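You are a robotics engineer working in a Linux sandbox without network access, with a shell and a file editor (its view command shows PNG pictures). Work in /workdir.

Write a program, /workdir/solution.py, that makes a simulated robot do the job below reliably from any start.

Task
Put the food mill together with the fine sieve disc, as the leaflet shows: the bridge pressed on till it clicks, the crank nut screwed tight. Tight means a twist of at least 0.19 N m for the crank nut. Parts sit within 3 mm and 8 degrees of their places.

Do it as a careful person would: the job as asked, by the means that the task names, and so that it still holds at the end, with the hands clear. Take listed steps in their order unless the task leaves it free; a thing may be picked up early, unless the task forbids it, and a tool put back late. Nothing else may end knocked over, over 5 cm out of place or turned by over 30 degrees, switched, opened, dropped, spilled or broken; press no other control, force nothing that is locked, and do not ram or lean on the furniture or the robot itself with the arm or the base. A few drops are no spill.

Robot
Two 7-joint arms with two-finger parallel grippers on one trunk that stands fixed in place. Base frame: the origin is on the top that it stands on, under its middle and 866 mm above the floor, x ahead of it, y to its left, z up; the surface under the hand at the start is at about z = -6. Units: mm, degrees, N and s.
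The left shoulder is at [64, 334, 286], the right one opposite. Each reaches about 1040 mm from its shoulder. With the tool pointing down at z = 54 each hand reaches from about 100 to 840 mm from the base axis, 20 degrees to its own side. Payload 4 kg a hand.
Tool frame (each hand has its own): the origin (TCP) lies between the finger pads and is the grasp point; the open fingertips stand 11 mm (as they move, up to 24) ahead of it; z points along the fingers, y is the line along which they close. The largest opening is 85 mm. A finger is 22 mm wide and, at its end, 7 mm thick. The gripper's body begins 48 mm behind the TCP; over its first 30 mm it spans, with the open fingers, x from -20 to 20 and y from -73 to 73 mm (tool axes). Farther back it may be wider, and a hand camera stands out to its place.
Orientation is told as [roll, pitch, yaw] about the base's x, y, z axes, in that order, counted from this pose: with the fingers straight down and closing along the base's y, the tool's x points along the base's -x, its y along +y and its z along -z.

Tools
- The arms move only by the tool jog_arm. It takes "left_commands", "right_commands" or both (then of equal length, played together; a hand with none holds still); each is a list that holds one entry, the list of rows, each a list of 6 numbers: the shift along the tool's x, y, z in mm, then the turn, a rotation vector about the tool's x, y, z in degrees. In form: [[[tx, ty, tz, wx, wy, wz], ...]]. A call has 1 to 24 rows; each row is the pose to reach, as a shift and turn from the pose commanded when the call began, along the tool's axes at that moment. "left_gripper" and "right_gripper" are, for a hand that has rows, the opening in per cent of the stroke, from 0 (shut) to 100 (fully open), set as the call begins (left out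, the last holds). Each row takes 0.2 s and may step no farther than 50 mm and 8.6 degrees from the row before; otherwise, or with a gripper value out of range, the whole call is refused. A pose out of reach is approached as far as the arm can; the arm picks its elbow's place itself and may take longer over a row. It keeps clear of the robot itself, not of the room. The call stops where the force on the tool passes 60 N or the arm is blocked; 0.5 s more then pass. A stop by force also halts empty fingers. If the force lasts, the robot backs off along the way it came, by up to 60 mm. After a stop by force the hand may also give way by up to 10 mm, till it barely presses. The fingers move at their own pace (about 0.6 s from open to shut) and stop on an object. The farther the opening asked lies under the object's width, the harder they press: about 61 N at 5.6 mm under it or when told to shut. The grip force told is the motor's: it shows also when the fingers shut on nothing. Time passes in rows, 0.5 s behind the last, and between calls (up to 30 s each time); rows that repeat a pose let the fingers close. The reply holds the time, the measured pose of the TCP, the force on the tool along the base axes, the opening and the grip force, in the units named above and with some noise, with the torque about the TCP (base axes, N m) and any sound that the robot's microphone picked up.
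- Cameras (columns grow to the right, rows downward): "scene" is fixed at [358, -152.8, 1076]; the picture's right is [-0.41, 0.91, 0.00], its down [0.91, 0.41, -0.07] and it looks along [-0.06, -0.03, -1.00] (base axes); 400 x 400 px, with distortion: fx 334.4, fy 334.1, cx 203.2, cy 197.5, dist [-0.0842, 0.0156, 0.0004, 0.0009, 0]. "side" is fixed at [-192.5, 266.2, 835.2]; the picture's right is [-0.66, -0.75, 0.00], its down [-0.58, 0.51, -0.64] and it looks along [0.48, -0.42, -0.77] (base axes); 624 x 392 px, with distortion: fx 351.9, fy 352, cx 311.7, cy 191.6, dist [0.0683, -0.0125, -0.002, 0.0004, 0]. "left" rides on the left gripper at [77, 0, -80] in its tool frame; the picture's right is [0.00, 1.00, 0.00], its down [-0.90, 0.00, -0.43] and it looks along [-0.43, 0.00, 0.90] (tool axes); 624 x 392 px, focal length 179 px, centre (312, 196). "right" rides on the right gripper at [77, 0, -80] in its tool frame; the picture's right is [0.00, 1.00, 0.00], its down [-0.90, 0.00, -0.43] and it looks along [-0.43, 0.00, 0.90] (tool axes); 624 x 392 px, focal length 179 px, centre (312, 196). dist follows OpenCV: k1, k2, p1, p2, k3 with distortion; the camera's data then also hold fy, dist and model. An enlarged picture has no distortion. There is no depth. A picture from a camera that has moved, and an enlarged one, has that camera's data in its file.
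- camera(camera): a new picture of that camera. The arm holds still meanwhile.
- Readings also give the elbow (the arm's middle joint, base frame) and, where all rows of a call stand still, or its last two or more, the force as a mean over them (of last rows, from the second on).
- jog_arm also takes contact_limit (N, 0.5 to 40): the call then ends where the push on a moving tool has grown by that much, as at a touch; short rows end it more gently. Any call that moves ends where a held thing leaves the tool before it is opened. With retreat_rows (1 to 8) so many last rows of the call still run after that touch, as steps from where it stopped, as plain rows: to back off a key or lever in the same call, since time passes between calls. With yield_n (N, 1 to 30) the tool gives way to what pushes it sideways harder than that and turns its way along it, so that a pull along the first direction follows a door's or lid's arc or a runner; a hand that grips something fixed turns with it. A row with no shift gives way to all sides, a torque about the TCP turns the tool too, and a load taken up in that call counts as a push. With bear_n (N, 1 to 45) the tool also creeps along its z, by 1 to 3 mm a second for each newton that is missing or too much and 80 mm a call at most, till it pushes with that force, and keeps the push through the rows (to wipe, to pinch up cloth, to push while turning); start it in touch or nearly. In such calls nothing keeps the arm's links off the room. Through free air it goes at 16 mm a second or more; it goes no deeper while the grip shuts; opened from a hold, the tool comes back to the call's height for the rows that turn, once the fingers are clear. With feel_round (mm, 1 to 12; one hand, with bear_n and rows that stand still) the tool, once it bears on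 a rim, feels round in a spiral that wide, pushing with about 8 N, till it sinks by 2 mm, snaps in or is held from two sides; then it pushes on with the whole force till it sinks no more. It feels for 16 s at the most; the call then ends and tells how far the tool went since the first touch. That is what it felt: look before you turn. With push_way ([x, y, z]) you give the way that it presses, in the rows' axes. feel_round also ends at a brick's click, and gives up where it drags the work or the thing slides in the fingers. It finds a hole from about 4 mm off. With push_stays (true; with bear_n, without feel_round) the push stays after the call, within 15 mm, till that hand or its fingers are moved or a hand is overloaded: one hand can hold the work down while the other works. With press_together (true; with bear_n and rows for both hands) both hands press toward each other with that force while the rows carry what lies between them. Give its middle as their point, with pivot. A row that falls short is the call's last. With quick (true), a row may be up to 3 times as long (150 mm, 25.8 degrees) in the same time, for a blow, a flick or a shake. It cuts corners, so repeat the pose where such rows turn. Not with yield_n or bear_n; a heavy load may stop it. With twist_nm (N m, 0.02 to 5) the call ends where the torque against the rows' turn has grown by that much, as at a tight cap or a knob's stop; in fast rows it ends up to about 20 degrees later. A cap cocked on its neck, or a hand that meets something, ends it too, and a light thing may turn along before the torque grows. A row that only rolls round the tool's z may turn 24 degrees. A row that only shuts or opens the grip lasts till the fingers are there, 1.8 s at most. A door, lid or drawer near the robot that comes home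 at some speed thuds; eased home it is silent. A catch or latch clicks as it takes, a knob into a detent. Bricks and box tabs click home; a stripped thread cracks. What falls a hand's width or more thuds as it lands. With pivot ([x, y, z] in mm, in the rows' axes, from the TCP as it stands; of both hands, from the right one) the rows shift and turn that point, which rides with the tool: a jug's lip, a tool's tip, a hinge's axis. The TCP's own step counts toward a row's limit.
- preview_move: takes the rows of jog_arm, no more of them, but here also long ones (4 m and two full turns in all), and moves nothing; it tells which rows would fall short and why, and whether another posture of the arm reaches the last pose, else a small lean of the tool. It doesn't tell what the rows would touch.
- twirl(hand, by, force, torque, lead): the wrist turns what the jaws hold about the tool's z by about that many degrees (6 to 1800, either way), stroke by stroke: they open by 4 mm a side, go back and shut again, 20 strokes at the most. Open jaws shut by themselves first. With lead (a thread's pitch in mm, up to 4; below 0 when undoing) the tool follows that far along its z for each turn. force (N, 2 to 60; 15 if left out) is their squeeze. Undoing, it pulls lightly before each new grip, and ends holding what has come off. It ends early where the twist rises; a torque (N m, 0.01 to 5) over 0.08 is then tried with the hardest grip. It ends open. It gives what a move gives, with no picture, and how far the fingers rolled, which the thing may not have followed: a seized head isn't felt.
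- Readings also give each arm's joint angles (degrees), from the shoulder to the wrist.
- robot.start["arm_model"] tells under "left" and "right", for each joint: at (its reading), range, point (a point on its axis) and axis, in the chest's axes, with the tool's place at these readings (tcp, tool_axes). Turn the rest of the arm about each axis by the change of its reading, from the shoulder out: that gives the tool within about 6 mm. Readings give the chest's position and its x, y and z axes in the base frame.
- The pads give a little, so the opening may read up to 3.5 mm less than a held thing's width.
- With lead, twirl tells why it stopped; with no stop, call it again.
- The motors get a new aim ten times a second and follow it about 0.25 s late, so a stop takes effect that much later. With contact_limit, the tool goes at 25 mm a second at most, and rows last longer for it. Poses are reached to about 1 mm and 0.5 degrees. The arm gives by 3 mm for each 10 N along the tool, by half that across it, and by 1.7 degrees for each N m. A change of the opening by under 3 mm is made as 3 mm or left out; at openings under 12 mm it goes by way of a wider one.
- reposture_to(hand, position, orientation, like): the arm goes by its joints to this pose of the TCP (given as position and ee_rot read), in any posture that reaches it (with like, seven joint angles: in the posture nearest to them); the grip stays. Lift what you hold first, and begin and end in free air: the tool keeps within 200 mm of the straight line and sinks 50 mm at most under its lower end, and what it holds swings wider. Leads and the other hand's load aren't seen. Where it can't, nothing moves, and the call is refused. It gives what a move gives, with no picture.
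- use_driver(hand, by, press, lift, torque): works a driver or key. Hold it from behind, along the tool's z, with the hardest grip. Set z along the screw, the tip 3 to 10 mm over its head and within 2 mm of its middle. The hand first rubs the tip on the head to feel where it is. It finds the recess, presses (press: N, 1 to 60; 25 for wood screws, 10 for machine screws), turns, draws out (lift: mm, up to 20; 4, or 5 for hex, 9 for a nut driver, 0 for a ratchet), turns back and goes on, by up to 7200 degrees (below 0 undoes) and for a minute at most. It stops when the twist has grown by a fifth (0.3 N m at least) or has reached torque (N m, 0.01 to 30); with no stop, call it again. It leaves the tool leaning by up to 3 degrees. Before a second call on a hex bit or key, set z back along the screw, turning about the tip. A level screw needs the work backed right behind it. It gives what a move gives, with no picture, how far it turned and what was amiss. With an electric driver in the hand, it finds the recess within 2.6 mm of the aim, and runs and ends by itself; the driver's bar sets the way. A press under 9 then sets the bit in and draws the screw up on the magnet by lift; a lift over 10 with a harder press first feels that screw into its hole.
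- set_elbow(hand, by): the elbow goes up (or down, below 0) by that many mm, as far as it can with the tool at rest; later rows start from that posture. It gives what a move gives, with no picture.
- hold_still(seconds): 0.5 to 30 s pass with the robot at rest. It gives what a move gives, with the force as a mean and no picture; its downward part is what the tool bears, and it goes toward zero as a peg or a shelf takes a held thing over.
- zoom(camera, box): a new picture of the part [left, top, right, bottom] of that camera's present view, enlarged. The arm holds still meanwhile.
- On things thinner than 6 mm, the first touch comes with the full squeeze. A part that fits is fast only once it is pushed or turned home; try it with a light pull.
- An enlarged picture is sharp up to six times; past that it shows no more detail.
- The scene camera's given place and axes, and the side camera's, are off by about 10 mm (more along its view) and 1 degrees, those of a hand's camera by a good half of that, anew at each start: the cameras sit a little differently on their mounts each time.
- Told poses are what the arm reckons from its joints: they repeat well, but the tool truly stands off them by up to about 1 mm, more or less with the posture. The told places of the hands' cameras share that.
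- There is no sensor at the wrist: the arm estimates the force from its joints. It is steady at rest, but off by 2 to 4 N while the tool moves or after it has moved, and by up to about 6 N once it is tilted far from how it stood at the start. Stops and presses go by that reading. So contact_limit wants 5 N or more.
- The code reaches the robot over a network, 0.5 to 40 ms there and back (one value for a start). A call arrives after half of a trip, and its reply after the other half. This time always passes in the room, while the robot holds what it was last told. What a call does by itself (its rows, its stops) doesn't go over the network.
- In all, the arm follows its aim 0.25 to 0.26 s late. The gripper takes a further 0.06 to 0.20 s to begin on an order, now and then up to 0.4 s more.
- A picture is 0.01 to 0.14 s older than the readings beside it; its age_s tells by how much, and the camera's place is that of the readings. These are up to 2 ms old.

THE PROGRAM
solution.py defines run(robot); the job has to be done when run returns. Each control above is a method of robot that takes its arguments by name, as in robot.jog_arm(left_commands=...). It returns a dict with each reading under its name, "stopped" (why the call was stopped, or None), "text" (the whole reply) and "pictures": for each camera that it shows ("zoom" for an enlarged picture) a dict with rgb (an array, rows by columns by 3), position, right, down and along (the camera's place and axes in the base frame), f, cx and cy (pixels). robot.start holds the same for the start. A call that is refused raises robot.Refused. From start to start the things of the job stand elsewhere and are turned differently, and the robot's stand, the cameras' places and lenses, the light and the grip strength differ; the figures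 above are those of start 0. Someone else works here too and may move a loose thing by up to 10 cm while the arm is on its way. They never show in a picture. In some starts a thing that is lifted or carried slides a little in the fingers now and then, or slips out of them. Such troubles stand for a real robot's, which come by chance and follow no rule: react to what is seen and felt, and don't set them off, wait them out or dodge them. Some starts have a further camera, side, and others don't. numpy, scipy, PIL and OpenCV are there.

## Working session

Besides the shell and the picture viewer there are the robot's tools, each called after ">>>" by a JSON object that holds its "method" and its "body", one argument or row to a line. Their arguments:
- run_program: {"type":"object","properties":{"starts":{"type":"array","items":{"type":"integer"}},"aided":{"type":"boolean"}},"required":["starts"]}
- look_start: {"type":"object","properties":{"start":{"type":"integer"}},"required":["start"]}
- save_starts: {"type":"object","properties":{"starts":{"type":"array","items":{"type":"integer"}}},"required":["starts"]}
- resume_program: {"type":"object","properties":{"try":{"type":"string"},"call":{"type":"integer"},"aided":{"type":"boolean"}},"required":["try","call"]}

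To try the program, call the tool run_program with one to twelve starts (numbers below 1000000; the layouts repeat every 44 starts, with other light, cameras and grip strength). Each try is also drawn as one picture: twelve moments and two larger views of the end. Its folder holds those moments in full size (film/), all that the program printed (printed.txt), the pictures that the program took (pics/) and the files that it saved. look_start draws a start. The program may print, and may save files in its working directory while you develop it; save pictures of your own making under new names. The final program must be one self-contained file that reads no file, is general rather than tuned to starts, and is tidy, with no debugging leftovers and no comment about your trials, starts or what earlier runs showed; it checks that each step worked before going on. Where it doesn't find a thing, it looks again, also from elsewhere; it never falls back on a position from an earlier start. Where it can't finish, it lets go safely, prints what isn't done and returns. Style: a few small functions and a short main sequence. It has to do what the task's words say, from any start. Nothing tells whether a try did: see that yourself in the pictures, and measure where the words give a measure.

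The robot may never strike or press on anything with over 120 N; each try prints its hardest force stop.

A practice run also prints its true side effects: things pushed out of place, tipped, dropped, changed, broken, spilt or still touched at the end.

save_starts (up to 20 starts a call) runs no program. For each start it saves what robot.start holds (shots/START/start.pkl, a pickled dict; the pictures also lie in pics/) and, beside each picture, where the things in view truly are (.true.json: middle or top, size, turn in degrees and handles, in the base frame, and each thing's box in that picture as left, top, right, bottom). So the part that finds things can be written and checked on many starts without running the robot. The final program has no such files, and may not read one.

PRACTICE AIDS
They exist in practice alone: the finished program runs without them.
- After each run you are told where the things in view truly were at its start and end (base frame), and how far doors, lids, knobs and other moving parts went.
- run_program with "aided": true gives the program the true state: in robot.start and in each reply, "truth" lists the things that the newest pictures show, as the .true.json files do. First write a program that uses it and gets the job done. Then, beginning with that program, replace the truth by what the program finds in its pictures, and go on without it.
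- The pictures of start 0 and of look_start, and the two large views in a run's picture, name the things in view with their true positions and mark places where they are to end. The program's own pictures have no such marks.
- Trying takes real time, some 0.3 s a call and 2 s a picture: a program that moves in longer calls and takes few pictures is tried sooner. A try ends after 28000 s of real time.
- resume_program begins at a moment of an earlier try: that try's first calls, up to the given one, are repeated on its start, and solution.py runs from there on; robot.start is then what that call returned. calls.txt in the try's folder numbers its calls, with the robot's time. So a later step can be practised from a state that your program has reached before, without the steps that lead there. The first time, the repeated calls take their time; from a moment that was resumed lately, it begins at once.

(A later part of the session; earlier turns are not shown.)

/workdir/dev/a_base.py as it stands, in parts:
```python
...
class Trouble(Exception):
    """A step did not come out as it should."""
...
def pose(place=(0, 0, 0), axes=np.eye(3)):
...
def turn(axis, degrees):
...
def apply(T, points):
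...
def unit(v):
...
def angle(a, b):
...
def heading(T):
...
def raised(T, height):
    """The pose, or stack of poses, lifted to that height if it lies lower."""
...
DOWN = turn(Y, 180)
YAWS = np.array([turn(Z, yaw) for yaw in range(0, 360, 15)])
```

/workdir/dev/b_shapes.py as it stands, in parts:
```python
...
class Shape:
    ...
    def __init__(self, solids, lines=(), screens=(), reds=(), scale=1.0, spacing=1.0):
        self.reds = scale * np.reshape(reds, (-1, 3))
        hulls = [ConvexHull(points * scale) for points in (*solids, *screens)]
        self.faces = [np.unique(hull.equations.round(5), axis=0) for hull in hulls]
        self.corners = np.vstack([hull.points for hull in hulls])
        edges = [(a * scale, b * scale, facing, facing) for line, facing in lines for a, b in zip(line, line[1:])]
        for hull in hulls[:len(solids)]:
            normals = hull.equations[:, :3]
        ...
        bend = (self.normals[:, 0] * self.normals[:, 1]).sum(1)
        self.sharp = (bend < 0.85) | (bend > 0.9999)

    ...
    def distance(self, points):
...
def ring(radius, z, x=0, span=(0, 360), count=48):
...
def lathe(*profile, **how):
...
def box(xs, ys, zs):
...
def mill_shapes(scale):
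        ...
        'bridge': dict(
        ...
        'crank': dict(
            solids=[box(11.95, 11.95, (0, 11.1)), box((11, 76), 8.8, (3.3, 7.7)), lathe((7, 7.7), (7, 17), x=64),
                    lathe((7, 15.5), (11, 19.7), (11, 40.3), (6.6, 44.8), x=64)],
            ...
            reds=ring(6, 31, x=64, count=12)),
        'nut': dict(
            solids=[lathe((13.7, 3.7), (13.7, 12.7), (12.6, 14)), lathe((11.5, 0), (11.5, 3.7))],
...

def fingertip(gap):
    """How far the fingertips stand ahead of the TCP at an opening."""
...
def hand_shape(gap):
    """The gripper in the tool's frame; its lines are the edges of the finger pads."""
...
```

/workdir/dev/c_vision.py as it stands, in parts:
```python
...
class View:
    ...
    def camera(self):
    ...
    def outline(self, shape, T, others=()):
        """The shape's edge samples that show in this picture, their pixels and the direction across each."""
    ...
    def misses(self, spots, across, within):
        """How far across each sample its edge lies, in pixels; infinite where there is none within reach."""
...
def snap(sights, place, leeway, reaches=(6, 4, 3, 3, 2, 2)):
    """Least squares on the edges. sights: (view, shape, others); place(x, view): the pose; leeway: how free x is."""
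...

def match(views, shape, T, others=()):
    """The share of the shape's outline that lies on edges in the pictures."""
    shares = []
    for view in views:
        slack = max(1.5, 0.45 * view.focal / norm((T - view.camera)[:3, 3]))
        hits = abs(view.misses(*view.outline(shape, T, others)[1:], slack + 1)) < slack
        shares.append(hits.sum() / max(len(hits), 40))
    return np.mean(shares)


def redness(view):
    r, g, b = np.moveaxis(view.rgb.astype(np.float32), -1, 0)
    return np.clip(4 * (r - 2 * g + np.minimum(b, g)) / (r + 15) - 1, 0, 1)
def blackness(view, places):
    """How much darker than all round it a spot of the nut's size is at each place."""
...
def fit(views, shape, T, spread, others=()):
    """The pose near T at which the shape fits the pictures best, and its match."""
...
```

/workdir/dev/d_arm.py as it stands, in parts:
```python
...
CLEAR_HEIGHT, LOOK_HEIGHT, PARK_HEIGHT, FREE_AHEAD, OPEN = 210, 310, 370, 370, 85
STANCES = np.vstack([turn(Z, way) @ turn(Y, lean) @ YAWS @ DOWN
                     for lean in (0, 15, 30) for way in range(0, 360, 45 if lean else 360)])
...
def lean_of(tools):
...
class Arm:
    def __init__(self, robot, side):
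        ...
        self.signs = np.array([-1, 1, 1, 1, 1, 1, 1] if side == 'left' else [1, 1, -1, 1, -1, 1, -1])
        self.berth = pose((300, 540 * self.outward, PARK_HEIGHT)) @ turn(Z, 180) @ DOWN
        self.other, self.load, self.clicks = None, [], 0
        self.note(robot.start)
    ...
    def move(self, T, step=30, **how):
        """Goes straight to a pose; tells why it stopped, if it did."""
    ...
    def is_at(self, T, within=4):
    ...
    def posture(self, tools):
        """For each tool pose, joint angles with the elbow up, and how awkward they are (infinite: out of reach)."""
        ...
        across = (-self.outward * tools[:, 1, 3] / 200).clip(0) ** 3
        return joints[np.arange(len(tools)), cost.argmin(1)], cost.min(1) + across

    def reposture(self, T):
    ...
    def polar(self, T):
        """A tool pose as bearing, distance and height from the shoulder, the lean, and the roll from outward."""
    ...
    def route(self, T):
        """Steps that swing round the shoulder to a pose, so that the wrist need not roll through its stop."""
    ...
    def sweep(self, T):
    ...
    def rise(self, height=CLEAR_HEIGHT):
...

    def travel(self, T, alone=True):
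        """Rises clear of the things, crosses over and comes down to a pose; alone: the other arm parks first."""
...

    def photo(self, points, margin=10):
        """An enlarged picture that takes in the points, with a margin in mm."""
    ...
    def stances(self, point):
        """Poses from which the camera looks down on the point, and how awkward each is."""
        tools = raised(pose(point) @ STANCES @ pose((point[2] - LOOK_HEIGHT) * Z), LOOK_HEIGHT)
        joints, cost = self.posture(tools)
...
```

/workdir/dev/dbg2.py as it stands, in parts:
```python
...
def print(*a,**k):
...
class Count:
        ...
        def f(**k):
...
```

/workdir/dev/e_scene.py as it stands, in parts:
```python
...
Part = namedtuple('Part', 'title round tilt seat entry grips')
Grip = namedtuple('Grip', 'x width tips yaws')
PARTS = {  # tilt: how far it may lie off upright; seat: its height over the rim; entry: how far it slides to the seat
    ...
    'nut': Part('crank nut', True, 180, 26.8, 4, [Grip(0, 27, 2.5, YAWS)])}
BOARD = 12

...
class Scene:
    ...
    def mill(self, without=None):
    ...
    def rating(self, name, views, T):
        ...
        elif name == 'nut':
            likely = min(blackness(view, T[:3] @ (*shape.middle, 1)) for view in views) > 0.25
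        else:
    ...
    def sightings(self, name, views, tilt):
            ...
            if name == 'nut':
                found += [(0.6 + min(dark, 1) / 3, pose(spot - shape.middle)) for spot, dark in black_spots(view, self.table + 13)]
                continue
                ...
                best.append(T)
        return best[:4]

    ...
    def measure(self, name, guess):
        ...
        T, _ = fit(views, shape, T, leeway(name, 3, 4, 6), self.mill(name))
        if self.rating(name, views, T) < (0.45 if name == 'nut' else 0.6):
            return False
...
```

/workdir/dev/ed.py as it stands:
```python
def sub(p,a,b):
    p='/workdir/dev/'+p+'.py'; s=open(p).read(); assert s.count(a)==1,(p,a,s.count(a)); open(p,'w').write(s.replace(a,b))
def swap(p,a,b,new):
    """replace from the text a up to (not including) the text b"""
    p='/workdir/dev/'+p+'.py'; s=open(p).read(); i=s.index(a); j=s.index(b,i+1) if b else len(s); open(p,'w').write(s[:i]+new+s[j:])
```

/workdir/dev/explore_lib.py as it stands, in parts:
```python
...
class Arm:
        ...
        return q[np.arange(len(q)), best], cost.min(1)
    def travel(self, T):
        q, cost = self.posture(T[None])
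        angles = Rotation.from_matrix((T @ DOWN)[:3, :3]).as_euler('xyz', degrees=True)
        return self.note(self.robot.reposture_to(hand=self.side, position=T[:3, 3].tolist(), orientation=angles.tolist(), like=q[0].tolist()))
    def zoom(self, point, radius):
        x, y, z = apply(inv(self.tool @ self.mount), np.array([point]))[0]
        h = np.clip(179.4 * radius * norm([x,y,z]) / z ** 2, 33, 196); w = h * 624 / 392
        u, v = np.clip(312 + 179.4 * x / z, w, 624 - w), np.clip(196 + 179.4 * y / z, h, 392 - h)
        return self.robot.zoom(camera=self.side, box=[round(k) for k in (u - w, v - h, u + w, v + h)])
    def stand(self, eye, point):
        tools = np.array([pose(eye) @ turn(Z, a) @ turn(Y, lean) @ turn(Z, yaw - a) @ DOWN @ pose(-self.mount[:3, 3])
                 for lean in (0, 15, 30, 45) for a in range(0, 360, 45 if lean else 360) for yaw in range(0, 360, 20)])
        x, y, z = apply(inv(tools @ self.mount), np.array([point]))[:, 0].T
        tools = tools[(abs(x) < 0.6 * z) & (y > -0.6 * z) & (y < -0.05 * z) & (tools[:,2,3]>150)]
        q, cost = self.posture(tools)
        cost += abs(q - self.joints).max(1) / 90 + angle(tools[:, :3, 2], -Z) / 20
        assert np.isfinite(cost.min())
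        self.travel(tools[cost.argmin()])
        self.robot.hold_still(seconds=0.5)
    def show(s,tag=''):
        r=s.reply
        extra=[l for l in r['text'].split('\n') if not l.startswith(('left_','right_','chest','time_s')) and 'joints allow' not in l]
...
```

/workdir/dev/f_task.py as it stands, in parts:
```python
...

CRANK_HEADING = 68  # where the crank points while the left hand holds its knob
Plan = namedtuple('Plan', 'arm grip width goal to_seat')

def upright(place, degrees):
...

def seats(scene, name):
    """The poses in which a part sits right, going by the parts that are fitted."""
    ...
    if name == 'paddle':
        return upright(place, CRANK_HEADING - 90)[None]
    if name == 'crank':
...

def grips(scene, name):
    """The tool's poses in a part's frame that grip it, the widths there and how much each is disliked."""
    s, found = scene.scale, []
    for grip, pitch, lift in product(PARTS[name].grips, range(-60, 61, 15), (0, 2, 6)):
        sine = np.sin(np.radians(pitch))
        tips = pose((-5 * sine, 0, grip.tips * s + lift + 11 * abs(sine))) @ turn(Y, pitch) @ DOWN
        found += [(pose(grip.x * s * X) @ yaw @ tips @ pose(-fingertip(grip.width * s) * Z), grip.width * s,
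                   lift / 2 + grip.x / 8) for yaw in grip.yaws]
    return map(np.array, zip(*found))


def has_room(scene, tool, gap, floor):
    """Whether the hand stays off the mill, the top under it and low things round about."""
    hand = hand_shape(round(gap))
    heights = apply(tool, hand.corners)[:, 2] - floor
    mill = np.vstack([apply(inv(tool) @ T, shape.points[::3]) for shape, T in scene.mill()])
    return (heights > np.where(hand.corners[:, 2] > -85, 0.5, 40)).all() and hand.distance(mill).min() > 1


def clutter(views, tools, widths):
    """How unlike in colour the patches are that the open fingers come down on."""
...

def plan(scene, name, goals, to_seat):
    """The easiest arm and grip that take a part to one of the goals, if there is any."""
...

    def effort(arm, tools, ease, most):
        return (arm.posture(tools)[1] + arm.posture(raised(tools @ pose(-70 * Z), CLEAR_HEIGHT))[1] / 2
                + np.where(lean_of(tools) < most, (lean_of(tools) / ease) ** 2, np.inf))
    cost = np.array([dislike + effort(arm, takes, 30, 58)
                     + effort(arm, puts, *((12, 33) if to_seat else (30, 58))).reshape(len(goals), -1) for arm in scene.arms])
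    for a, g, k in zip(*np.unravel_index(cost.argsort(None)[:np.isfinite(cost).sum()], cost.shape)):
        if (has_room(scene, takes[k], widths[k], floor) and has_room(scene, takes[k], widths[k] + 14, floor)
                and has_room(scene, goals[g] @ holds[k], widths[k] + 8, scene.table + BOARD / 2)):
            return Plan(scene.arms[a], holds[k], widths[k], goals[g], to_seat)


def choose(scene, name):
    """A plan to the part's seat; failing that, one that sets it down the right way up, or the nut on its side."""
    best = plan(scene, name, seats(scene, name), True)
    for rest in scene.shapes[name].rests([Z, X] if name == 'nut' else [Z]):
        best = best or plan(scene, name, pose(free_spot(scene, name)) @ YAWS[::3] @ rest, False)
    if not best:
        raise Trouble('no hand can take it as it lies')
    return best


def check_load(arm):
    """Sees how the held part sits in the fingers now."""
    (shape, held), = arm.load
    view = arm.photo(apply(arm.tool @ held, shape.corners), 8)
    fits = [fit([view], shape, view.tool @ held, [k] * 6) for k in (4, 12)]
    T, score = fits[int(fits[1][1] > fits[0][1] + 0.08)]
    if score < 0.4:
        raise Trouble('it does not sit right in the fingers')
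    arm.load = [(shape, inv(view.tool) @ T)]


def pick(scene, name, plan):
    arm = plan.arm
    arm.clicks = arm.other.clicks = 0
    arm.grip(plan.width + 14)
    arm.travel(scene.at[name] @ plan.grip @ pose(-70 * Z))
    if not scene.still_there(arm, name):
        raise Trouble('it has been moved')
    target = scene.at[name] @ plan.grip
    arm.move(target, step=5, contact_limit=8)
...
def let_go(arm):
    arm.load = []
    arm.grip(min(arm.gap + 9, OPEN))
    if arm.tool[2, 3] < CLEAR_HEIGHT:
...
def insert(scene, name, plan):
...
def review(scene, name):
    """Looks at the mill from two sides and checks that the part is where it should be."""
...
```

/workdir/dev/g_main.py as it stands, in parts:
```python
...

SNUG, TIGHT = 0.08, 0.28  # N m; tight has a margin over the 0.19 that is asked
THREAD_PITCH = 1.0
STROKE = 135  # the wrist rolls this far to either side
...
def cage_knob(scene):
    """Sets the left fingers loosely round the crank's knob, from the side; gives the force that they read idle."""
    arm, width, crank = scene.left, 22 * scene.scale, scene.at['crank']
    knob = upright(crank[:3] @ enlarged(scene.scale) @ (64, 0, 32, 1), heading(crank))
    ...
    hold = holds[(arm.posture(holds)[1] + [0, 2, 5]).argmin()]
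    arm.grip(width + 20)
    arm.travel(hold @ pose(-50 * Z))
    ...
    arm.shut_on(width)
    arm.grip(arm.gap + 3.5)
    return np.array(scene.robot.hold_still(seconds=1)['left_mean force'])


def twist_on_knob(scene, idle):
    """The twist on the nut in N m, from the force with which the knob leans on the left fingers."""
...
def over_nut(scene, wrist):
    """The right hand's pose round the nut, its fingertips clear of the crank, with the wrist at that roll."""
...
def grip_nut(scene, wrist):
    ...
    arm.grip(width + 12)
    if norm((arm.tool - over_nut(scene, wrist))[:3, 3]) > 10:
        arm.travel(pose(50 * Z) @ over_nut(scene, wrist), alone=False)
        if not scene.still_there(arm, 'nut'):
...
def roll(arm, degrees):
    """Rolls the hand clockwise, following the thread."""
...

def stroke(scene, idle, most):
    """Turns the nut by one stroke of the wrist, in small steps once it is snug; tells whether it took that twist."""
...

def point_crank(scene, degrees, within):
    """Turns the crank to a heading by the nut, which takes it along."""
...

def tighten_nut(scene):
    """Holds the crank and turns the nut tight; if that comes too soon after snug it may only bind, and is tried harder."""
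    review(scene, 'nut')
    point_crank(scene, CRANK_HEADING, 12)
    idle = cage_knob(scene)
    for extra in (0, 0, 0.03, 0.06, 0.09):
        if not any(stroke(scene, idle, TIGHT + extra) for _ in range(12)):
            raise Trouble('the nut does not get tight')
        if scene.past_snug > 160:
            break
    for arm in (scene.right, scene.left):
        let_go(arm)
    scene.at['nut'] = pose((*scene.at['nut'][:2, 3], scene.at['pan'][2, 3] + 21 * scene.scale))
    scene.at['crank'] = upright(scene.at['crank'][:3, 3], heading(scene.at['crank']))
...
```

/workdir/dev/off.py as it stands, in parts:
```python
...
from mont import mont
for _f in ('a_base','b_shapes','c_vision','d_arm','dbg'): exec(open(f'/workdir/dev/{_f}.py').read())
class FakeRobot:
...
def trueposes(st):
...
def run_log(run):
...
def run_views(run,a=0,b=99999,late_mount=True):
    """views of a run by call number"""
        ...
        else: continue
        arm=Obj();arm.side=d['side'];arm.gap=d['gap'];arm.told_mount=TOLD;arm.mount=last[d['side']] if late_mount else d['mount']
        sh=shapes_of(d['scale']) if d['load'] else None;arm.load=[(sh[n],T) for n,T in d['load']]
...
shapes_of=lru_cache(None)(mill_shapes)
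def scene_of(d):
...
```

```bash
cd /workdir; python3 - <<'E'
import sys; sys.path.insert(0,'dev')
from ed import *
swap('b_shapes',"            solids=[box(11.95","        'nut': dict(","""            solids=[box(12, 12, (0, 12)), box((11, 76), 8.9, (2.9, 8.9)), lathe((6.5, 8.9), (6.5, 17.5), x=64),
                    lathe((6.5, 16.2), (11, 20.6), (11, 41.3), (6.6, 45.8), x=64)],
            lines=[(box(3.85, 3.85, [z])[[0, 1, 3, 2, 0]], facing) for z, facing in ((12, Z), (0, -Z))],
            reds=ring(6, 31, x=64, count=12)),
""")
E
cat > tmp/e3.py <<'E'
exec(open('/workdir/dev/off.py').read())
for run in sys.argv[1:]:
  L=run_log(run);print(run)
  for l in open(f'runs/{run}/trace.txt'):
    m=re.search(r'#(\d+)\] measure (\w+) True',l)
    side=re.search(r'#(344|390|418)\] measure (crank) F',l) if run=='027_start48' else None
    if not (m or side): continue
    m=m or side
    n,name=int(m[1]),m[2];vs=list(run_views(run,n-7,n).values())[-2:];sh=shapes_of(vs[0].d['scale'])[name]
    T=next(d for d in L if d['no']>n)['at'][name]
    if side: T=pose((415.5,-135.2,23.1),np.array([[-.994,.113,0],[0,-.03,-1.],[.11,.99,-.03]]).T*[1,-1,1]);T[:3,:3]=Rotation.from_matrix(T[:3,:3]).as_matrix()
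    T,s=fit(vs,sh,T,[3,3,4,6,6,6])
    fs=[fit([v],sh,T,[4,4,4,2,2,2]) for v in vs];c=[f[0][:3]@(*sh.middle,1) for f in fs];e=[v.camera[:3,3] for v in vs]
    nrm=unit(np.cross(c[0]-e[0],c[1]-e[1]))
    print('  ',n,name,vs[0].arm.side,'%.2f'%s,np.array([f[1] for f in fs]),'miss %.2f'%((c[0]-c[1])@nrm),'base %.0f'%angle(c[0]-e[0],c[1]-e[1]),T[:3,3])
E
python3 tmp/e3.py 027_start48 027_start57 027_start44
```

```text
027_start48
   130 disc left 0.63 [0.95 0.79] miss -1.59 base 34 [198.66 395.77  10.74]
   154 disc left 0.68 [0.94 0.82] miss -1.56 base 34 [262.09 411.55  10.41]
   191 paddle left 0.68 [0.88 0.88] miss -1.42 base 38 [291.4   -1.11  15.65]
   231 bridge left 0.71 [0.98 0.95] miss -1.13 base 34 [363.58 -79.66  18.36]
   279 crank left 0.66 [0.79 0.82] miss -0.75 base 36 [ 269.76 -108.22   17.56]
   298 crank left 0.66 [0.7 0.8] miss -0.59 base 36 [ 269.34 -112.98   16.32]
   316 crank left 0.62 [0.84 0.72] miss -0.96 base 36 [ 270.79 -115.53   16.69]
   344 crank left 0.49 [0.55 0.58] miss -0.51 base 35 [ 415.43 -136.22   25.02]
   390 crank right 0.36 [0.43 0.46] miss -6.78 base 36 [ 411.76 -133.19   20.7 ]
   418 crank right 0.44 [0.58 0.36] miss -4.89 base 37 [ 412.6  -134.57   22.89]
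027_start57
   79 disc left 0.76 [0.95 0.87] miss -0.68 base 34 [238.55 363.95  10.66]
   106 disc left 0.89 [0.95 0.84] miss -0.46 base 35 [263.57 381.39  10.49]
   145 paddle left 0.72 [0.86 0.87] miss -0.90 base 38 [278.4  -27.33  16.18]
   182 bridge left 0.98 [0.99 0.98] miss -0.21 base 35 [ 409.03 -113.82   20.15]
   230 crank left 0.83 [0.76 0.83] miss -0.36 base 36 [ 319.58 -139.51   17.94]
   513 nut right 0.47 [0.71 0.22] miss 0.19 base 34 [ 239.71 -131.02    7.91]
027_start44
   79 disc left 0.95 [0.92 0.86] miss -0.22 base 43 [168.22 180.1    6.62]
   124 paddle right 0.53 [0.61 0.91] miss -7.15 base 38 [ 334.26 -279.76   15.58]
   162 bridge right 0.59 [0.99 0.6 ] miss -5.39 base 35 [ 473.88 -338.51   16.45]
   213 crank right 0.51 [0.28 0.88] miss -5.74 base 37 [ 381.84 -386.41   14.53]
   252 nut right 0.45 [0.71 0.27] miss -3.34 base 32 [ 264.1  -476.27    4.8 ]
```

```bash
cd /workdir; sed -i "s/arm.told_mount=TOLD;/arm.told_mount=next(e['mount'] for e in L if e['side']==d['side']);/" dev/off.py; python3 tmp/e3.py 027_start48 027_start57 027_start44
```

```text
027_start48
   130 disc left 0.79 [0.95 0.79] miss -0.55 base 34 [197.9  395.79  10.77]
   154 disc left 0.87 [0.95 0.82] miss -0.47 base 34 [261.46 411.01  11.1 ]
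   191 paddle left 0.86 [0.88 0.88] miss -0.29 base 38 [290.56  -1.2   15.61]
   231 bridge left 0.97 [0.97 0.96] miss -0.03 base 34 [364.21 -80.07  18.72]
   279 crank left 0.81 [0.78 0.84] miss 0.25 base 36 [ 270.59 -108.56   17.1 ]
   298 crank left 0.73 [0.86 0.81] miss -0.31 base 36 [ 269.44 -112.78   16.97]
   316 crank left 0.78 [0.84 0.75] miss 0.20 base 37 [ 271.49 -115.77   16.77]
   344 crank left 0.54 [0.54 0.61] miss 0.72 base 35 [ 415.64 -135.28   21.28]
   390 crank right 0.48 [0.58 0.51] miss -1.07 base 35 [ 416.41 -135.62   17.91]
   418 crank right 0.57 [0.52 0.68] miss 0.23 base 37 [ 416.12 -135.23   19.27]
027_start57
   79 disc left 0.72 [0.95 0.88] miss -0.77 base 34 [238.39 364.01  10.87]
   106 disc left 0.89 [0.96 0.84] miss -0.18 base 35 [263.61 381.29  10.57]
   145 paddle left 0.84 [0.86 0.87] miss -0.58 base 38 [278.25 -27.28  16.26]
   182 bridge left 0.97 [0.99 0.98] miss 0.11 base 35 [ 409.03 -113.85   19.87]
   230 crank left 0.85 [0.84 0.83] miss 0.03 base 36 [ 319.67 -139.57   17.9 ]
   513 nut right 0.68 [0.72 0.72] miss 0.14 base 34 [ 242.73 -129.67   10.28]
027_start44
   79 disc left 0.95 [0.92 0.86] miss 0.24 base 43 [168.07 180.49   6.01]
   124 paddle right 0.91 [0.9  0.91] miss -0.18 base 38 [ 338.52 -281.17   12.6 ]
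   162 bridge right 0.92 [0.96 0.97] miss -0.46 base 34 [ 470.66 -335.39   15.02]
   213 crank right 0.84 [0.78 0.88] miss 0.01 base 37 [ 385.31 -384.02   13.67]
   252 nut right 0.71 [0.73 0.7 ] miss -0.45 base 33 [ 261.05 -473.64    5.43]
```

```bash
cd /workdir; python3 - <<'E'
import sys; sys.path.insert(0,'dev')
from ed import *
sub('b_shapes','(bend < 0.85)','(bend < 0.67)')
swap('c_vision','def match(','def redness','''def match(views, shape, T, others=()):
    """The share of the shape's outline that lies on edges in the pictures, each of which may be a little off."""
    shares = []
    for view in views:
        seen = pose(snap([(view, shape, others)], lambda x, _: pose(x) @ T, [0.3] * 3, (4, 3))) @ T
        slack = max(1.5, 0.45 * view.focal / norm((T - view.camera)[:3, 3]))
        hits = abs(view.misses(*view.outline(shape, seen, others)[1:], slack + 1)) < slack
        shares.append(hits.sum() / max(len(hits), 40))
    return np.mean(shares)


''')
# arms
sub('d_arm',"pose((300, 540 * self.outward, PARK_HEIGHT))","pose((320, 580 * self.outward, PARK_HEIGHT))")
sub('d_arm',"self.other, self.load, self.clicks = None, [], 0","self.other, self.load, self.clicks, self.stays = None, [], 0, False")
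sub('d_arm',"""        return joints[np.arange(len(tools)), cost.argmin(1)], cost.min(1) + across
""","""        far = (hand[..., 0].max(1) - FREE_AHEAD - 100).clip(0) / 40
        return joints[np.arange(len(tools)), cost.argmin(1)], cost.min(1) + across + far ** 2
""")
swap('d_arm','    def travel(','    def photo(','''    def travel(self, T):
        """Rises clear of the things, crosses over and comes down to a pose; the other arm makes way first."""
        if T is not self.berth and not self.other.stays:
            self.other.park()
        self.rise()
        above = raised(T, CLEAR_HEIGHT)
        if np.isinf(self.posture(self.route(above))[1][2:]).any():
            self.sweep(self.berth)
        self.sweep(above)
        if not self.is_at(above) or abs(self.joints[0]) > 130:
            self.sweep(self.berth)
            self.reposture(self.berth)
            self.sweep(above)
        if self.move(T) or not self.is_at(T):
            raise Trouble(f'the {self.side} hand did not get to its place')

    def park(self):
        if not self.is_at(self.berth):
            self.travel(self.berth)

''')
sub('d_arm',"""        tools = raised(pose(point) @ STANCES""","""        point = np.minimum(point, (FREE_AHEAD + 70, np.inf, np.inf))
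        tools = raised(pose(point) @ STANCES""")
# scene
swap('e_scene',"Grip = namedtuple","BOARD = 12","""Grip = namedtuple('Grip', 'point width depth yaws')  # depth: how far the fingertips reach past the point
PARTS = {  # tilt: how far it may lie off upright; seat: its height over the rim; entry: how far it slides to the seat
    'pan': Part('pan', False, 0, 0, 0, []),
    'disc': Part('fine sieve disc', True, 68, -72, 20, [Grip((0, 0, 10), 22, 5, YAWS)]),
    'paddle': Part('paddle', False, 135, -56, 16, [Grip((0, 0, 44), 15, 12, YAWS)]),
    'bridge': Part('bridge', False, 45, 0, 30, [Grip((0, 0, 3), 26, 8, YAWS[::12])]),
    'crank': Part('crank', False, 180, 9.5, 20, [Grip((0, 0, 6), 24, 5, YAWS[::12]), Grip((64, 0, 31), 22, 10, YAWS)]),
    'nut': Part('crank nut', True, 180, 26.8, 4, [Grip((0, 0, 8), 27, 5.5, YAWS)])}
""")
sub('e_scene',"likely = min(blackness(","likely = max(blackness(")
sub('e_scene',"        return best[:4]","        return best[:8 if name == 'nut' else 4]")
sub('e_scene',"(0.6 + min(dark, 1) / 3, pose","(0.6 + min(dark, 0.7) / 3, pose")
sub('e_scene',"< (0.45 if name == 'nut' else 0.6):","< 0.55:")
# task
swap('f_task','def grips(','def clutter(','''def grips(scene, name):
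    """The tool's poses in a part's frame that grip it from above, the widths there and how much each is disliked."""
    s, found = scene.scale, []
    for grip, pitch, less in product(PARTS[name].grips, range(0, 360, 15), (0, 2, 4, 6)):
        reach = pose((grip.depth - less - fingertip(grip.width * s)) * Z)
        holds = pose(np.multiply(grip.point, s)) @ grip.yaws @ turn(Y, pitch) @ DOWN @ reach
        found += [(hold, grip.width * s, less / 2 + grip.point[0] / 8) for hold in holds[lean_of(scene.at[name] @ holds) < 58]]
    return found


def has_room(tool, gap, floor, things):
    """Whether the hand stays off the things, the top under it and whatever lies low round about."""
    hand = hand_shape(round(gap))
    corners = apply(tool, hand.corners)
    return (corners[:, 2] - floor > np.where(hand.corners[:, 2] > -85, 0.5, 40)).all() and all(
        hand.distance(apply(inv(tool) @ T, np.r_[shape.points[::3], shape.corners[::3]])).min() > 1
        and shape.distance(apply(inv(T), corners)).min() > 1 for shape, T in things)


''')
swap('f_task','def plan(','def check_load(','''def effort(arm, tools, ease, most):
    """How awkward each pose and the way down to it are; infinite if the tool leans by more than the most."""
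    return (arm.posture(tools)[1] + arm.posture(raised(tools @ pose(-70 * Z), CLEAR_HEIGHT))[1] / 2
            + np.where(lean_of(tools) < most, (lean_of(tools) / ease) ** 2, np.inf))


def plan(scene, name, goals, to_seat):
    """The easiest arm and grip that take a part to one of the goals, if there is any."""
    T, shape, found = scene.at[name], scene.shapes[name], grips(scene, name)
    floor = min(apply(T, shape.corners)[:, 2].min(), scene.table + BOARD)
    if not found:
        return None
    holds, widths, dislike = map(np.array, zip(*found))
    takes, puts = T @ holds, (goals[:, None] @ holds).reshape(-1, 4, 4)
    dislike = dislike + 15 * clutter(scene.views, takes, widths) * (name == 'nut')
    dislike = dislike + sum(8 * (takes[:, :3, 1] @ way) ** 8 for way in scene.blocked)
    cost = np.array([dislike + effort(arm, takes, 30, 58)
                     + effort(arm, puts, *((12, 33) if to_seat else (30, 58))).reshape(len(goals), -1) for arm in scene.arms])
    can_take = lru_cache(None)(lambda k: all(has_room(takes[k], widths[k] + more, floor, [(shape, T), *scene.mill()])
                                             for more in (4, 14)))
    for a, g, k in zip(*np.unravel_index(cost.argsort(None)[:np.isfinite(cost).sum()], cost.shape)):
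        if can_take(k) and has_room(goals[g] @ holds[k], widths[k] + 8, scene.table + BOARD / 2, scene.mill()):
            return Plan(scene.arms[a], holds[k], widths[k], goals[g], to_seat)


def choose(scene, name):
    """A plan to the part's seat; failing that, one that sets it down as nearly upright as can be."""
    best = plan(scene, name, seats(scene, name), True)
    if best:
        return best
    spot = pose(free_spot(scene, name))
    for tilt in np.arange(0, max(angle(scene.at[name][:3, 2], Z) - 30, 1), 45):
        rests = scene.shapes[name].rests([turn(X, way * tilt)[:3, 2] for way in (1, -1)])
        best = best or plan(scene, name, np.vstack([spot @ YAWS[::3] @ rest for rest in rests]), False)
    if not best:
        raise Trouble('no hand can take it as it lies')
    return best


''')
sub('f_task',"    arm.load = []\n    arm.grip(min","    arm.load, arm.stays = [], False\n    arm.grip(min")
sub('f_task',"CRANK_HEADING = 68  # where the crank points while the left hand holds its knob\n","")
sub('f_task',"CRANK_HEADING - 90","crank_heading(scene) - 90")
sub('f_task',"def seats(",'''def at_knob(scene, degrees):
    """The left hand's pose round the knob of a crank with that heading; it comes from the side, camera down."""
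    knob = upright(scene.at['pan'][:3, 3], degrees) @ pose(np.multiply((66, 0, 38), scene.scale))
    return knob @ turn(Y, 65) @ DOWN @ turn(Z, 180) @ pose(-12 * Z)


def crank_heading(scene):
    """Where the crank should point for the left hand to hold it: as nearly to the left as that arm finds easy."""
    return min(range(45, 91, 5), key=lambda degrees: effort(scene.left, at_knob(scene, degrees)[None], 90, 90)[0] - degrees / 30)


def seats(''')
# main
swap('g_main','    arm, width, crank = scene.left','    arm.grip(width + 20)','''    arm, width, hold = scene.left, 22 * scene.scale, at_knob(scene, heading(scene.at['crank']))
''')
sub('g_main',"    arm.grip(arm.gap + 3.5)\n","    arm.grip(arm.gap + 3.5)\n    arm.stays = True\n")
sub('g_main',"over_nut(scene, wrist), alone=False)","over_nut(scene, wrist))")
sub('g_main',"SNUG, TIGHT = 0.08, 0.28  # N m; tight has a margin over the 0.19 that is asked","SNUG, TIGHT = 0.08, 0.35  # N m; tight has a margin for rubbing over the 0.19 that is asked")
swap('g_main','def stroke(','def point_crank(','''def stroke(scene, idle):
    """Turns the nut with a fresh grip, in small steps once it is snug; tells after how many degrees it was tight."""
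    arm, turned = scene.right, 0
    wrist = arm.polar(arm.tool)[6]
    wrist = wrist if scene.past_snug and abs(wrist) < STROKE - 30 else STROKE
    grip_nut(scene, wrist)
    while turned < wrist + STROKE:
        step = 6 if scene.past_snug else 30
        roll(arm, step)
        turned, twist = turned + step, twist_on_knob(scene, idle)
        if twist > SNUG:
            scene.past_snug += step
        elif turned > 60:
            scene.past_snug = max(scene.past_snug - step, 0)
        if twist > TIGHT:
            roll(arm, -8)
            return turned
    return np.inf


''')
swap('g_main','def tighten_nut(',"    scene.at['nut'] = pose((*",'''def tighten_nut(scene):
    """Holds the crank and turns the nut well past snug, till two fresh grips in a row find it tight at once."""
    review(scene, 'nut')
    point_crank(scene, crank_heading(scene), 12)
    idle, strokes = cage_knob(scene), [np.inf]
    while sum(strokes[-2:]) > 42 or scene.past_snug < 180:
        if len(strokes) > 30:
            raise Trouble('the nut does not get tight')
        strokes.append(stroke(scene, idle))
    let_go(scene.right)
    let_go(scene.left)
    scene.left.park()
''')
sub('g_main','tries=6','tries=12')
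E
cat > tmp/p1.py <<'E'
# offline plans over all layouts and odd poses
exec(open('/workdir/dev/off.py').read())
def clutter(v,t,w): return 0
def free_spot(scene,name): return np.r_[scene.at[name][:2,3],scene.table+6]
for st in map(int,sys.argv[1:]):
    s,P=trueposes(st);sc=scene_of(dict(scale=s,at=P,fitted=['pan']));o=[];t0=time.time()
    for name in ('disc','paddle','bridge','crank','nut'):
        T0=P[name];sh=sc.shapes[name];r=[]
        ups={'disc':[Z],'paddle':[unit(np.array([0,-.36,.93])),X,unit(np.array([0,-1,-.5]))],'bridge':[Z],'crank':[Z,Y,-Y,unit(np.array([-.47,0,-.88]))],'nut':[Z,X,-Z]}[name]
        for rest in sh.rests(ups):
            sc.at[name]=upright((*T0[:2,3],sc.table+12),heading(T0))@rest
            try: p=choose(sc,name);r.append('%s%.0f/%.0f%s'%(p.arm.side[0],lean_of(sc.at[name]@p.grip),lean_of(p.goal@p.grip),'' if p.to_seat else '>%.0f'%angle(p.goal[:3,2],Z)))
            except Trouble: r.append('NONE')
        o.append(name[:3]+' '+','.join(r));sc.at[name]=seats(sc,name)[0];sc.fitted.append(name)
    print(st,crank_heading(sc),*o,'%.0fs'%(time.time()-t0),flush=True)
E
python3 tmp/p1.py 0 3 4 8 9 15 28 32 39 40
```

```text
0 90 dis r0/0 pad r21/0,r47/45>0,r27/45>45 bri NONE cra r0/0,r0/45>45,r45/45>0,NONE nut r15/15,NONE,r15/31>135 6s
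3 90 dis l15/15 pad l21/0,r52/45>0,r27/45>45 bri NONE cra l0/0,l45/45>0,r45/45>0,NONE nut l0/0,NONE,r15/31>135 6s
4 90 dis l30/30 pad l21/0,r45/45>0,l42/30>45 bri l0/0 cra l0/0,l45/45>0,r45/45>0,NONE nut l0/0,NONE,l0/45>135 6s
8 90 dis l15/15 pad l21/0,r47/45>0,l30/47>45 bri NONE cra l0/0,l45/45>0,r45/45>0,NONE nut l0/0,NONE,l0/45>135 6s
9 90 dis l15/15 pad l21/0,l45/45>0,r42/30>45 bri NONE cra l0/0,l45/45>0,r45/45>0,NONE nut l0/0,NONE,r15/31>135 6s
15 90 dis l15/15 pad l21/0,r47/45>0,r30/47>45 bri NONE cra r0/0,l45/45>0,r45/45>0,NONE nut l0/0,NONE,r15/31>135 6s
28 90 dis l15/15 pad l21/0,r47/45>0,l42/30>45 bri NONE cra l0/0,l45/45>0,r45/45>0,NONE nut l0/0,NONE,r30/17>135 6s
32 90 dis r0/0 pad l21/0,r47/48>45,r30/47>45 bri r0/0 cra r0/0,l45/45>0,r45/45>0,NONE nut l0/0,NONE,r30/23>135 6s
39 80 dis r0/0 pad r21/0,r47/45>0,l42/30>45 bri NONE cra l0/0,l15/30>45,r45/45>0,NONE nut l0/0,NONE,r30/23>135 6s
40 90 dis r15/15 pad l21/0,l52/45>0,r27/45>45 bri l0/0 cra l0/0,l45/45>0,r0/45>45,NONE nut l0/0,NONE,l0/45>135 7s
```

```bash
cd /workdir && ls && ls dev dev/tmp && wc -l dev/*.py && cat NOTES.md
```

```text
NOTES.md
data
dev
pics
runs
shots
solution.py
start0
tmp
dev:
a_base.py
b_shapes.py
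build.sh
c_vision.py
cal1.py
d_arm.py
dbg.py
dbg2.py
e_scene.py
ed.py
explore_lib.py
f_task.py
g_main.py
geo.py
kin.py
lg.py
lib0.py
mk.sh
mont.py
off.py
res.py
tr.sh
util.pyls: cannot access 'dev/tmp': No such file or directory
```

```bash
cd /workdir/dev && cat a_base.py b_shapes.py
```

```text
import re
from collections import namedtuple
from contextlib import suppress
from functools import lru_cache, partial
from itertools import product

import cv2
import numpy as np
from numpy.lib.stride_tricks import sliding_window_view
from numpy.linalg import inv, norm
from scipy.ndimage import map_coordinates
from scipy.optimize import differential_evolution
from scipy.spatial import ConvexHull, cKDTree
from scipy.spatial.transform import Rotation

X, Y, Z = np.eye(3)


class Trouble(Exception):
    """A step did not come out as it should."""


# ---------------------------------------------------------------- poses (4 x 4, mm and degrees)

def pose(place=(0, 0, 0), axes=np.eye(3)):
    T = np.eye(4)
    T[:3, :3], T[:3, 3] = axes, place
    return T


def nudge(six):
    """The pose for a shift and a rotation vector, or a stack of them."""
    T = np.tile(np.eye(4), six.shape[:-1] + (1, 1))
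    T[..., :3, :3], T[..., :3, 3] = Rotation.from_rotvec(six[..., 3:6], degrees=True).as_matrix(), six[..., :3]
    return T


def as_six(T):
    return np.r_[T[:3, 3], Rotation.from_matrix(T[:3, :3]).as_rotvec(degrees=True)]


def turn(axis, degrees):
    return nudge(np.r_[0, 0, 0, axis * degrees])


def apply(T, points):
    return points @ np.swapaxes(T[..., :3, :3], -1, -2) + T[..., None, :3, 3]


def unit(v):
    return v / (norm(v, axis=-1, keepdims=True) + 1e-12)


def angle(a, b):
    return np.degrees(np.arccos(np.clip((unit(a) * unit(b)).sum(-1), -1, 1)))


def heading(T):
    return np.degrees(np.arctan2(T[1, 0], T[0, 0]))


def swing(a, b):
    """The shortest turn that takes direction a to direction b."""
    return turn(unit(np.cross(a, b) + 1e-9 * X), angle(a, b))


def raised(T, height):
    """The pose, or stack of poses, lifted to that height if it lies lower."""
    T = T.copy()
    T[..., 2, 3] = np.maximum(T[..., 2, 3], height)
    return T


def enlarged(factor):
    return np.diag([factor, factor, factor, 1])


DOWN = turn(Y, 180)
YAWS = np.array([turn(Z, yaw) for yaw in range(0, 360, 15)])


# ---------------------------------------------------------------- shapes

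class Shape:
    """Convex solids, lines drawn on them and plain screens; holds samples of the edges that a camera can see."""

    def __init__(self, solids, lines=(), screens=(), reds=(), scale=1.0, spacing=1.0):
        self.reds = scale * np.reshape(reds, (-1, 3))
        hulls = [ConvexHull(points * scale) for points in (*solids, *screens)]
        self.faces = [np.unique(hull.equations.round(5), axis=0) for hull in hulls]
        self.corners = np.vstack([hull.points for hull in hulls])
        edges = [(a * scale, b * scale, facing, facing) for line, facing in lines for a, b in zip(line, line[1:])]
        for hull in hulls[:len(solids)]:
            normals = hull.equations[:, :3]
            edges += [(hull.points[corner[k - 1]], hull.points[corner[k - 2]], normals[i], normals[j])
                      for i, corner in enumerate(hull.simplices) for k, j in enumerate(hull.neighbors[i])
                      if j > i and normals[i] @ normals[j] < 0.9999]
        edges = np.array(edges, float)
        length = norm(edges[:, 1] - edges[:, 0], axis=1)
        run = np.arange(spacing / 2, length.sum(), spacing)
        i = np.searchsorted(length.cumsum(), run)
        self.ways, self.normals = unit(edges[i, 1] - edges[i, 0]), edges[i, 2:]
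        self.points = edges[i, 1] - self.ways * (length.cumsum()[i] - run)[:, None]
        self.middle = (self.corners.min(0) + self.corners.max(0)) / 2
        self.radius = norm(self.corners - self.middle, axis=1).max()
        bend = (self.normals[:, 0] * self.normals[:, 1]).sum(1)
        self.sharp = (bend < 0.67) | (bend > 0.9999)

    def hides(self, points, eye):
        hidden = np.zeros(len(points), bool)
        for faces in self.faces:
            here, there = (p @ faces[:, :3].T + faces[:, 3] + 0.1 for p in (points, eye))
            share = here / (here - there + 1e-12)
            hidden |= np.where(here > there, share, 0).max(1).clip(0) < np.where(here < there, share, 1).min(1).clip(max=1)
        return hidden

    def visible(self, eye):
        front = ((eye - self.points)[:, None] * self.normals).sum(-1) > 0
        shown = np.flatnonzero(front.any(1) & (self.sharp | ~front.all(1)))
        return shown[~self.hides(self.points[shown], eye)]

    def distance(self, points):
        return np.min([(points @ faces[:, :3].T + faces[:, 3]).max(-1) for faces in self.faces], axis=0)

    def rests(self, ups):
        """Its poses with each of these directions upward, the middle over the origin and the lowest point at height 0."""
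        lying = [swing(up, Z) @ pose(-self.middle) for up in ups]
        return [pose(-apply(T, self.corners)[:, 2].min() * Z) @ T for T in lying]


def ring(radius, z, x=0, span=(0, 360), count=48):
    a = np.radians(np.linspace(*span, count + 1))
    return np.c_[x + radius * np.cos(a), radius * np.sin(a), z + 0 * a]


def lathe(*profile, **how):
    return np.vstack([ring(radius, z, **how) for radius, z in profile])


def shell(*profile):
    return [lathe(*profile, span=(a, a + 15), count=1) for a in range(0, 360, 15)]


def box(xs, ys, zs):
    xs, ys = (v if isinstance(v, tuple) else (-v, v) for v in (xs, ys))
    return np.array([(x, y, z) for x in xs for y in ys for z in zs], float)


def mill_shapes(scale):
    """The parts as the leaflet draws them, each with z along the mill's axis."""
    blade = [ring(r, -9.2 + 27.2 * np.linspace(0, 1, 43) ** 1.5, span=(0, 210), count=42) for r in (12, 49)]
    vanes = [np.vstack([rim[[k, k + 3]] - drop * Z for rim in blade for drop in (0.3, 2.3)]) for k in range(0, 42, 3)]
    handle = apply(pose(-10 * Z) @ turn(X, 90), lathe((7.9, 98), (10.3, 150), (9, 170.5)))
    parts = {
        'pan': dict(
            solids=[box((78 * s, 103.7 * s), 11.9, (-3.9, 0)) for s in (1, -1)] + [handle]
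            + [lathe((3, 0), (3, 9), (1.5, 12), x=x) for x in (94, -94)],
            lines=[(ring(83, 0, span=(a + 9, a + 171)), Z) for a in (0, 180)]
            + [(ring(r, z, count=96), Z) for r, z in ((79.9, 0), (54, -60), (46.8, -72))],
            screens=shell((80.6, 0), (83, 0), (54.6, -60), (57, -60)) + shell((54.6, -60), (57, -60), (54.6, -75), (57, -75)),
            reds=box(3, tuple(range(-160, -105, 10)), [-10])),
        'disc': dict(
            solids=[lathe((53.2, 0.3), (53.2, 3), count=96), lathe((11, 3), (11, 16)), lathe((2.9, 16), (2.9, 29.3), (1.5, 32))]),
        'paddle': dict(
            solids=[lathe((12, 0), (12, 18)), lathe((7.5, 18), (7.5, 62), (5.8, 66)), box(3.5, 3.5, (66, 76.5)),
                    lathe((3, 76.5), (3, 85), (2, 86))],
            lines=[(np.vstack([blade[0][0], blade[1], blade[0][-1]]), facing) for facing in (Z, -Z)], screens=vanes),
        'bridge': dict(
            solids=[box(104, 12.9, (0.7, 6.05))] + [box((30 * s, 70.1 * s), 13.1, (5.6, 7.8)) for s in (1, -1)],
            lines=[(ring(r, z, x), facing) for r, x in ((8.2, 0), (3.7, 94), (3.7, -94)) for z, facing in ((6.05, Z), (0, -Z))],
            reds=box((-62, -50, -38, 38, 50, 62), 7, [7.8])),
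        'crank': dict(
            solids=[box(12, 12, (0, 12)), box((11, 76), 8.9, (2.9, 8.9)), lathe((6.5, 8.9), (6.5, 17.5), x=64),
                    lathe((6.5, 16.2), (11, 20.6), (11, 41.3), (6.6, 45.8), x=64)],
            lines=[(box(3.85, 3.85, [z])[[0, 1, 3, 2, 0]], facing) for z, facing in ((12, Z), (0, -Z))],
            reds=ring(6, 31, x=64, count=12)),
        'nut': dict(
            solids=[lathe((13.7, 3.7), (13.7, 12.7), (12.6, 14)), lathe((11.5, 0), (11.5, 3.7))],
            lines=[(ring(4.95, 14), Z), (ring(3.3, 14), Z), (ring(3.3, 0), -Z)], spacing=0.6)}
    return {name: Shape(**part, scale=scale) for name, part in parts.items()}


def fingertip(gap):
    """How far the fingertips stand ahead of the TCP at an opening."""
    return np.sqrt(57.8 ** 2 - (gap / 2 - 5.7) ** 2) - 33.6


@lru_cache(64)
def hand_shape(gap):
    """The gripper in the tool's frame; its lines are the edges of the finger pads."""
    tip, y = fingertip(gap), gap / 2
    heel = tip - 37.5
    lines = [np.array(line) for line in (
        [(11, y + 1.46, tip - 7), (11, y + 1.46, heel), (11, y + 6.57, heel), (11, y + 6.57, tip - 7)],
        [(11, y + 0.5, tip - 3.55), (11, y + 6, tip - 3.55)], [(-11, y, tip - 8), (-11, y, heel), (-11, y + 3, heel)])]
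    finger = [box(11, (y, y + 7), (heel, tip)), box(7, (y, y + 14), (heel - 12, tip - 12)),
              np.vstack([box(19, (y + 1, y + 14), [heel]), box(19, (5, 20), [-80])]),
              np.vstack([box(14, (y + 8, y + 32), [heel - 9]), box(14, (45, 68), [-75])])]
    body = [box(20, 38, (-80, -48)), box((-52, 38), 38, (-145, -78)), box((38, 95), 14, (-125, -98)),
            box((-46, 80), 46, (-310, -135))]
    both = np.array([[1, 1, 1], [1, -1, 1]])
    return Shape([], [(line * s, X) for line in lines for s in both], [f * s for f in finger for s in both] + body,
                 spacing=0.5)
```

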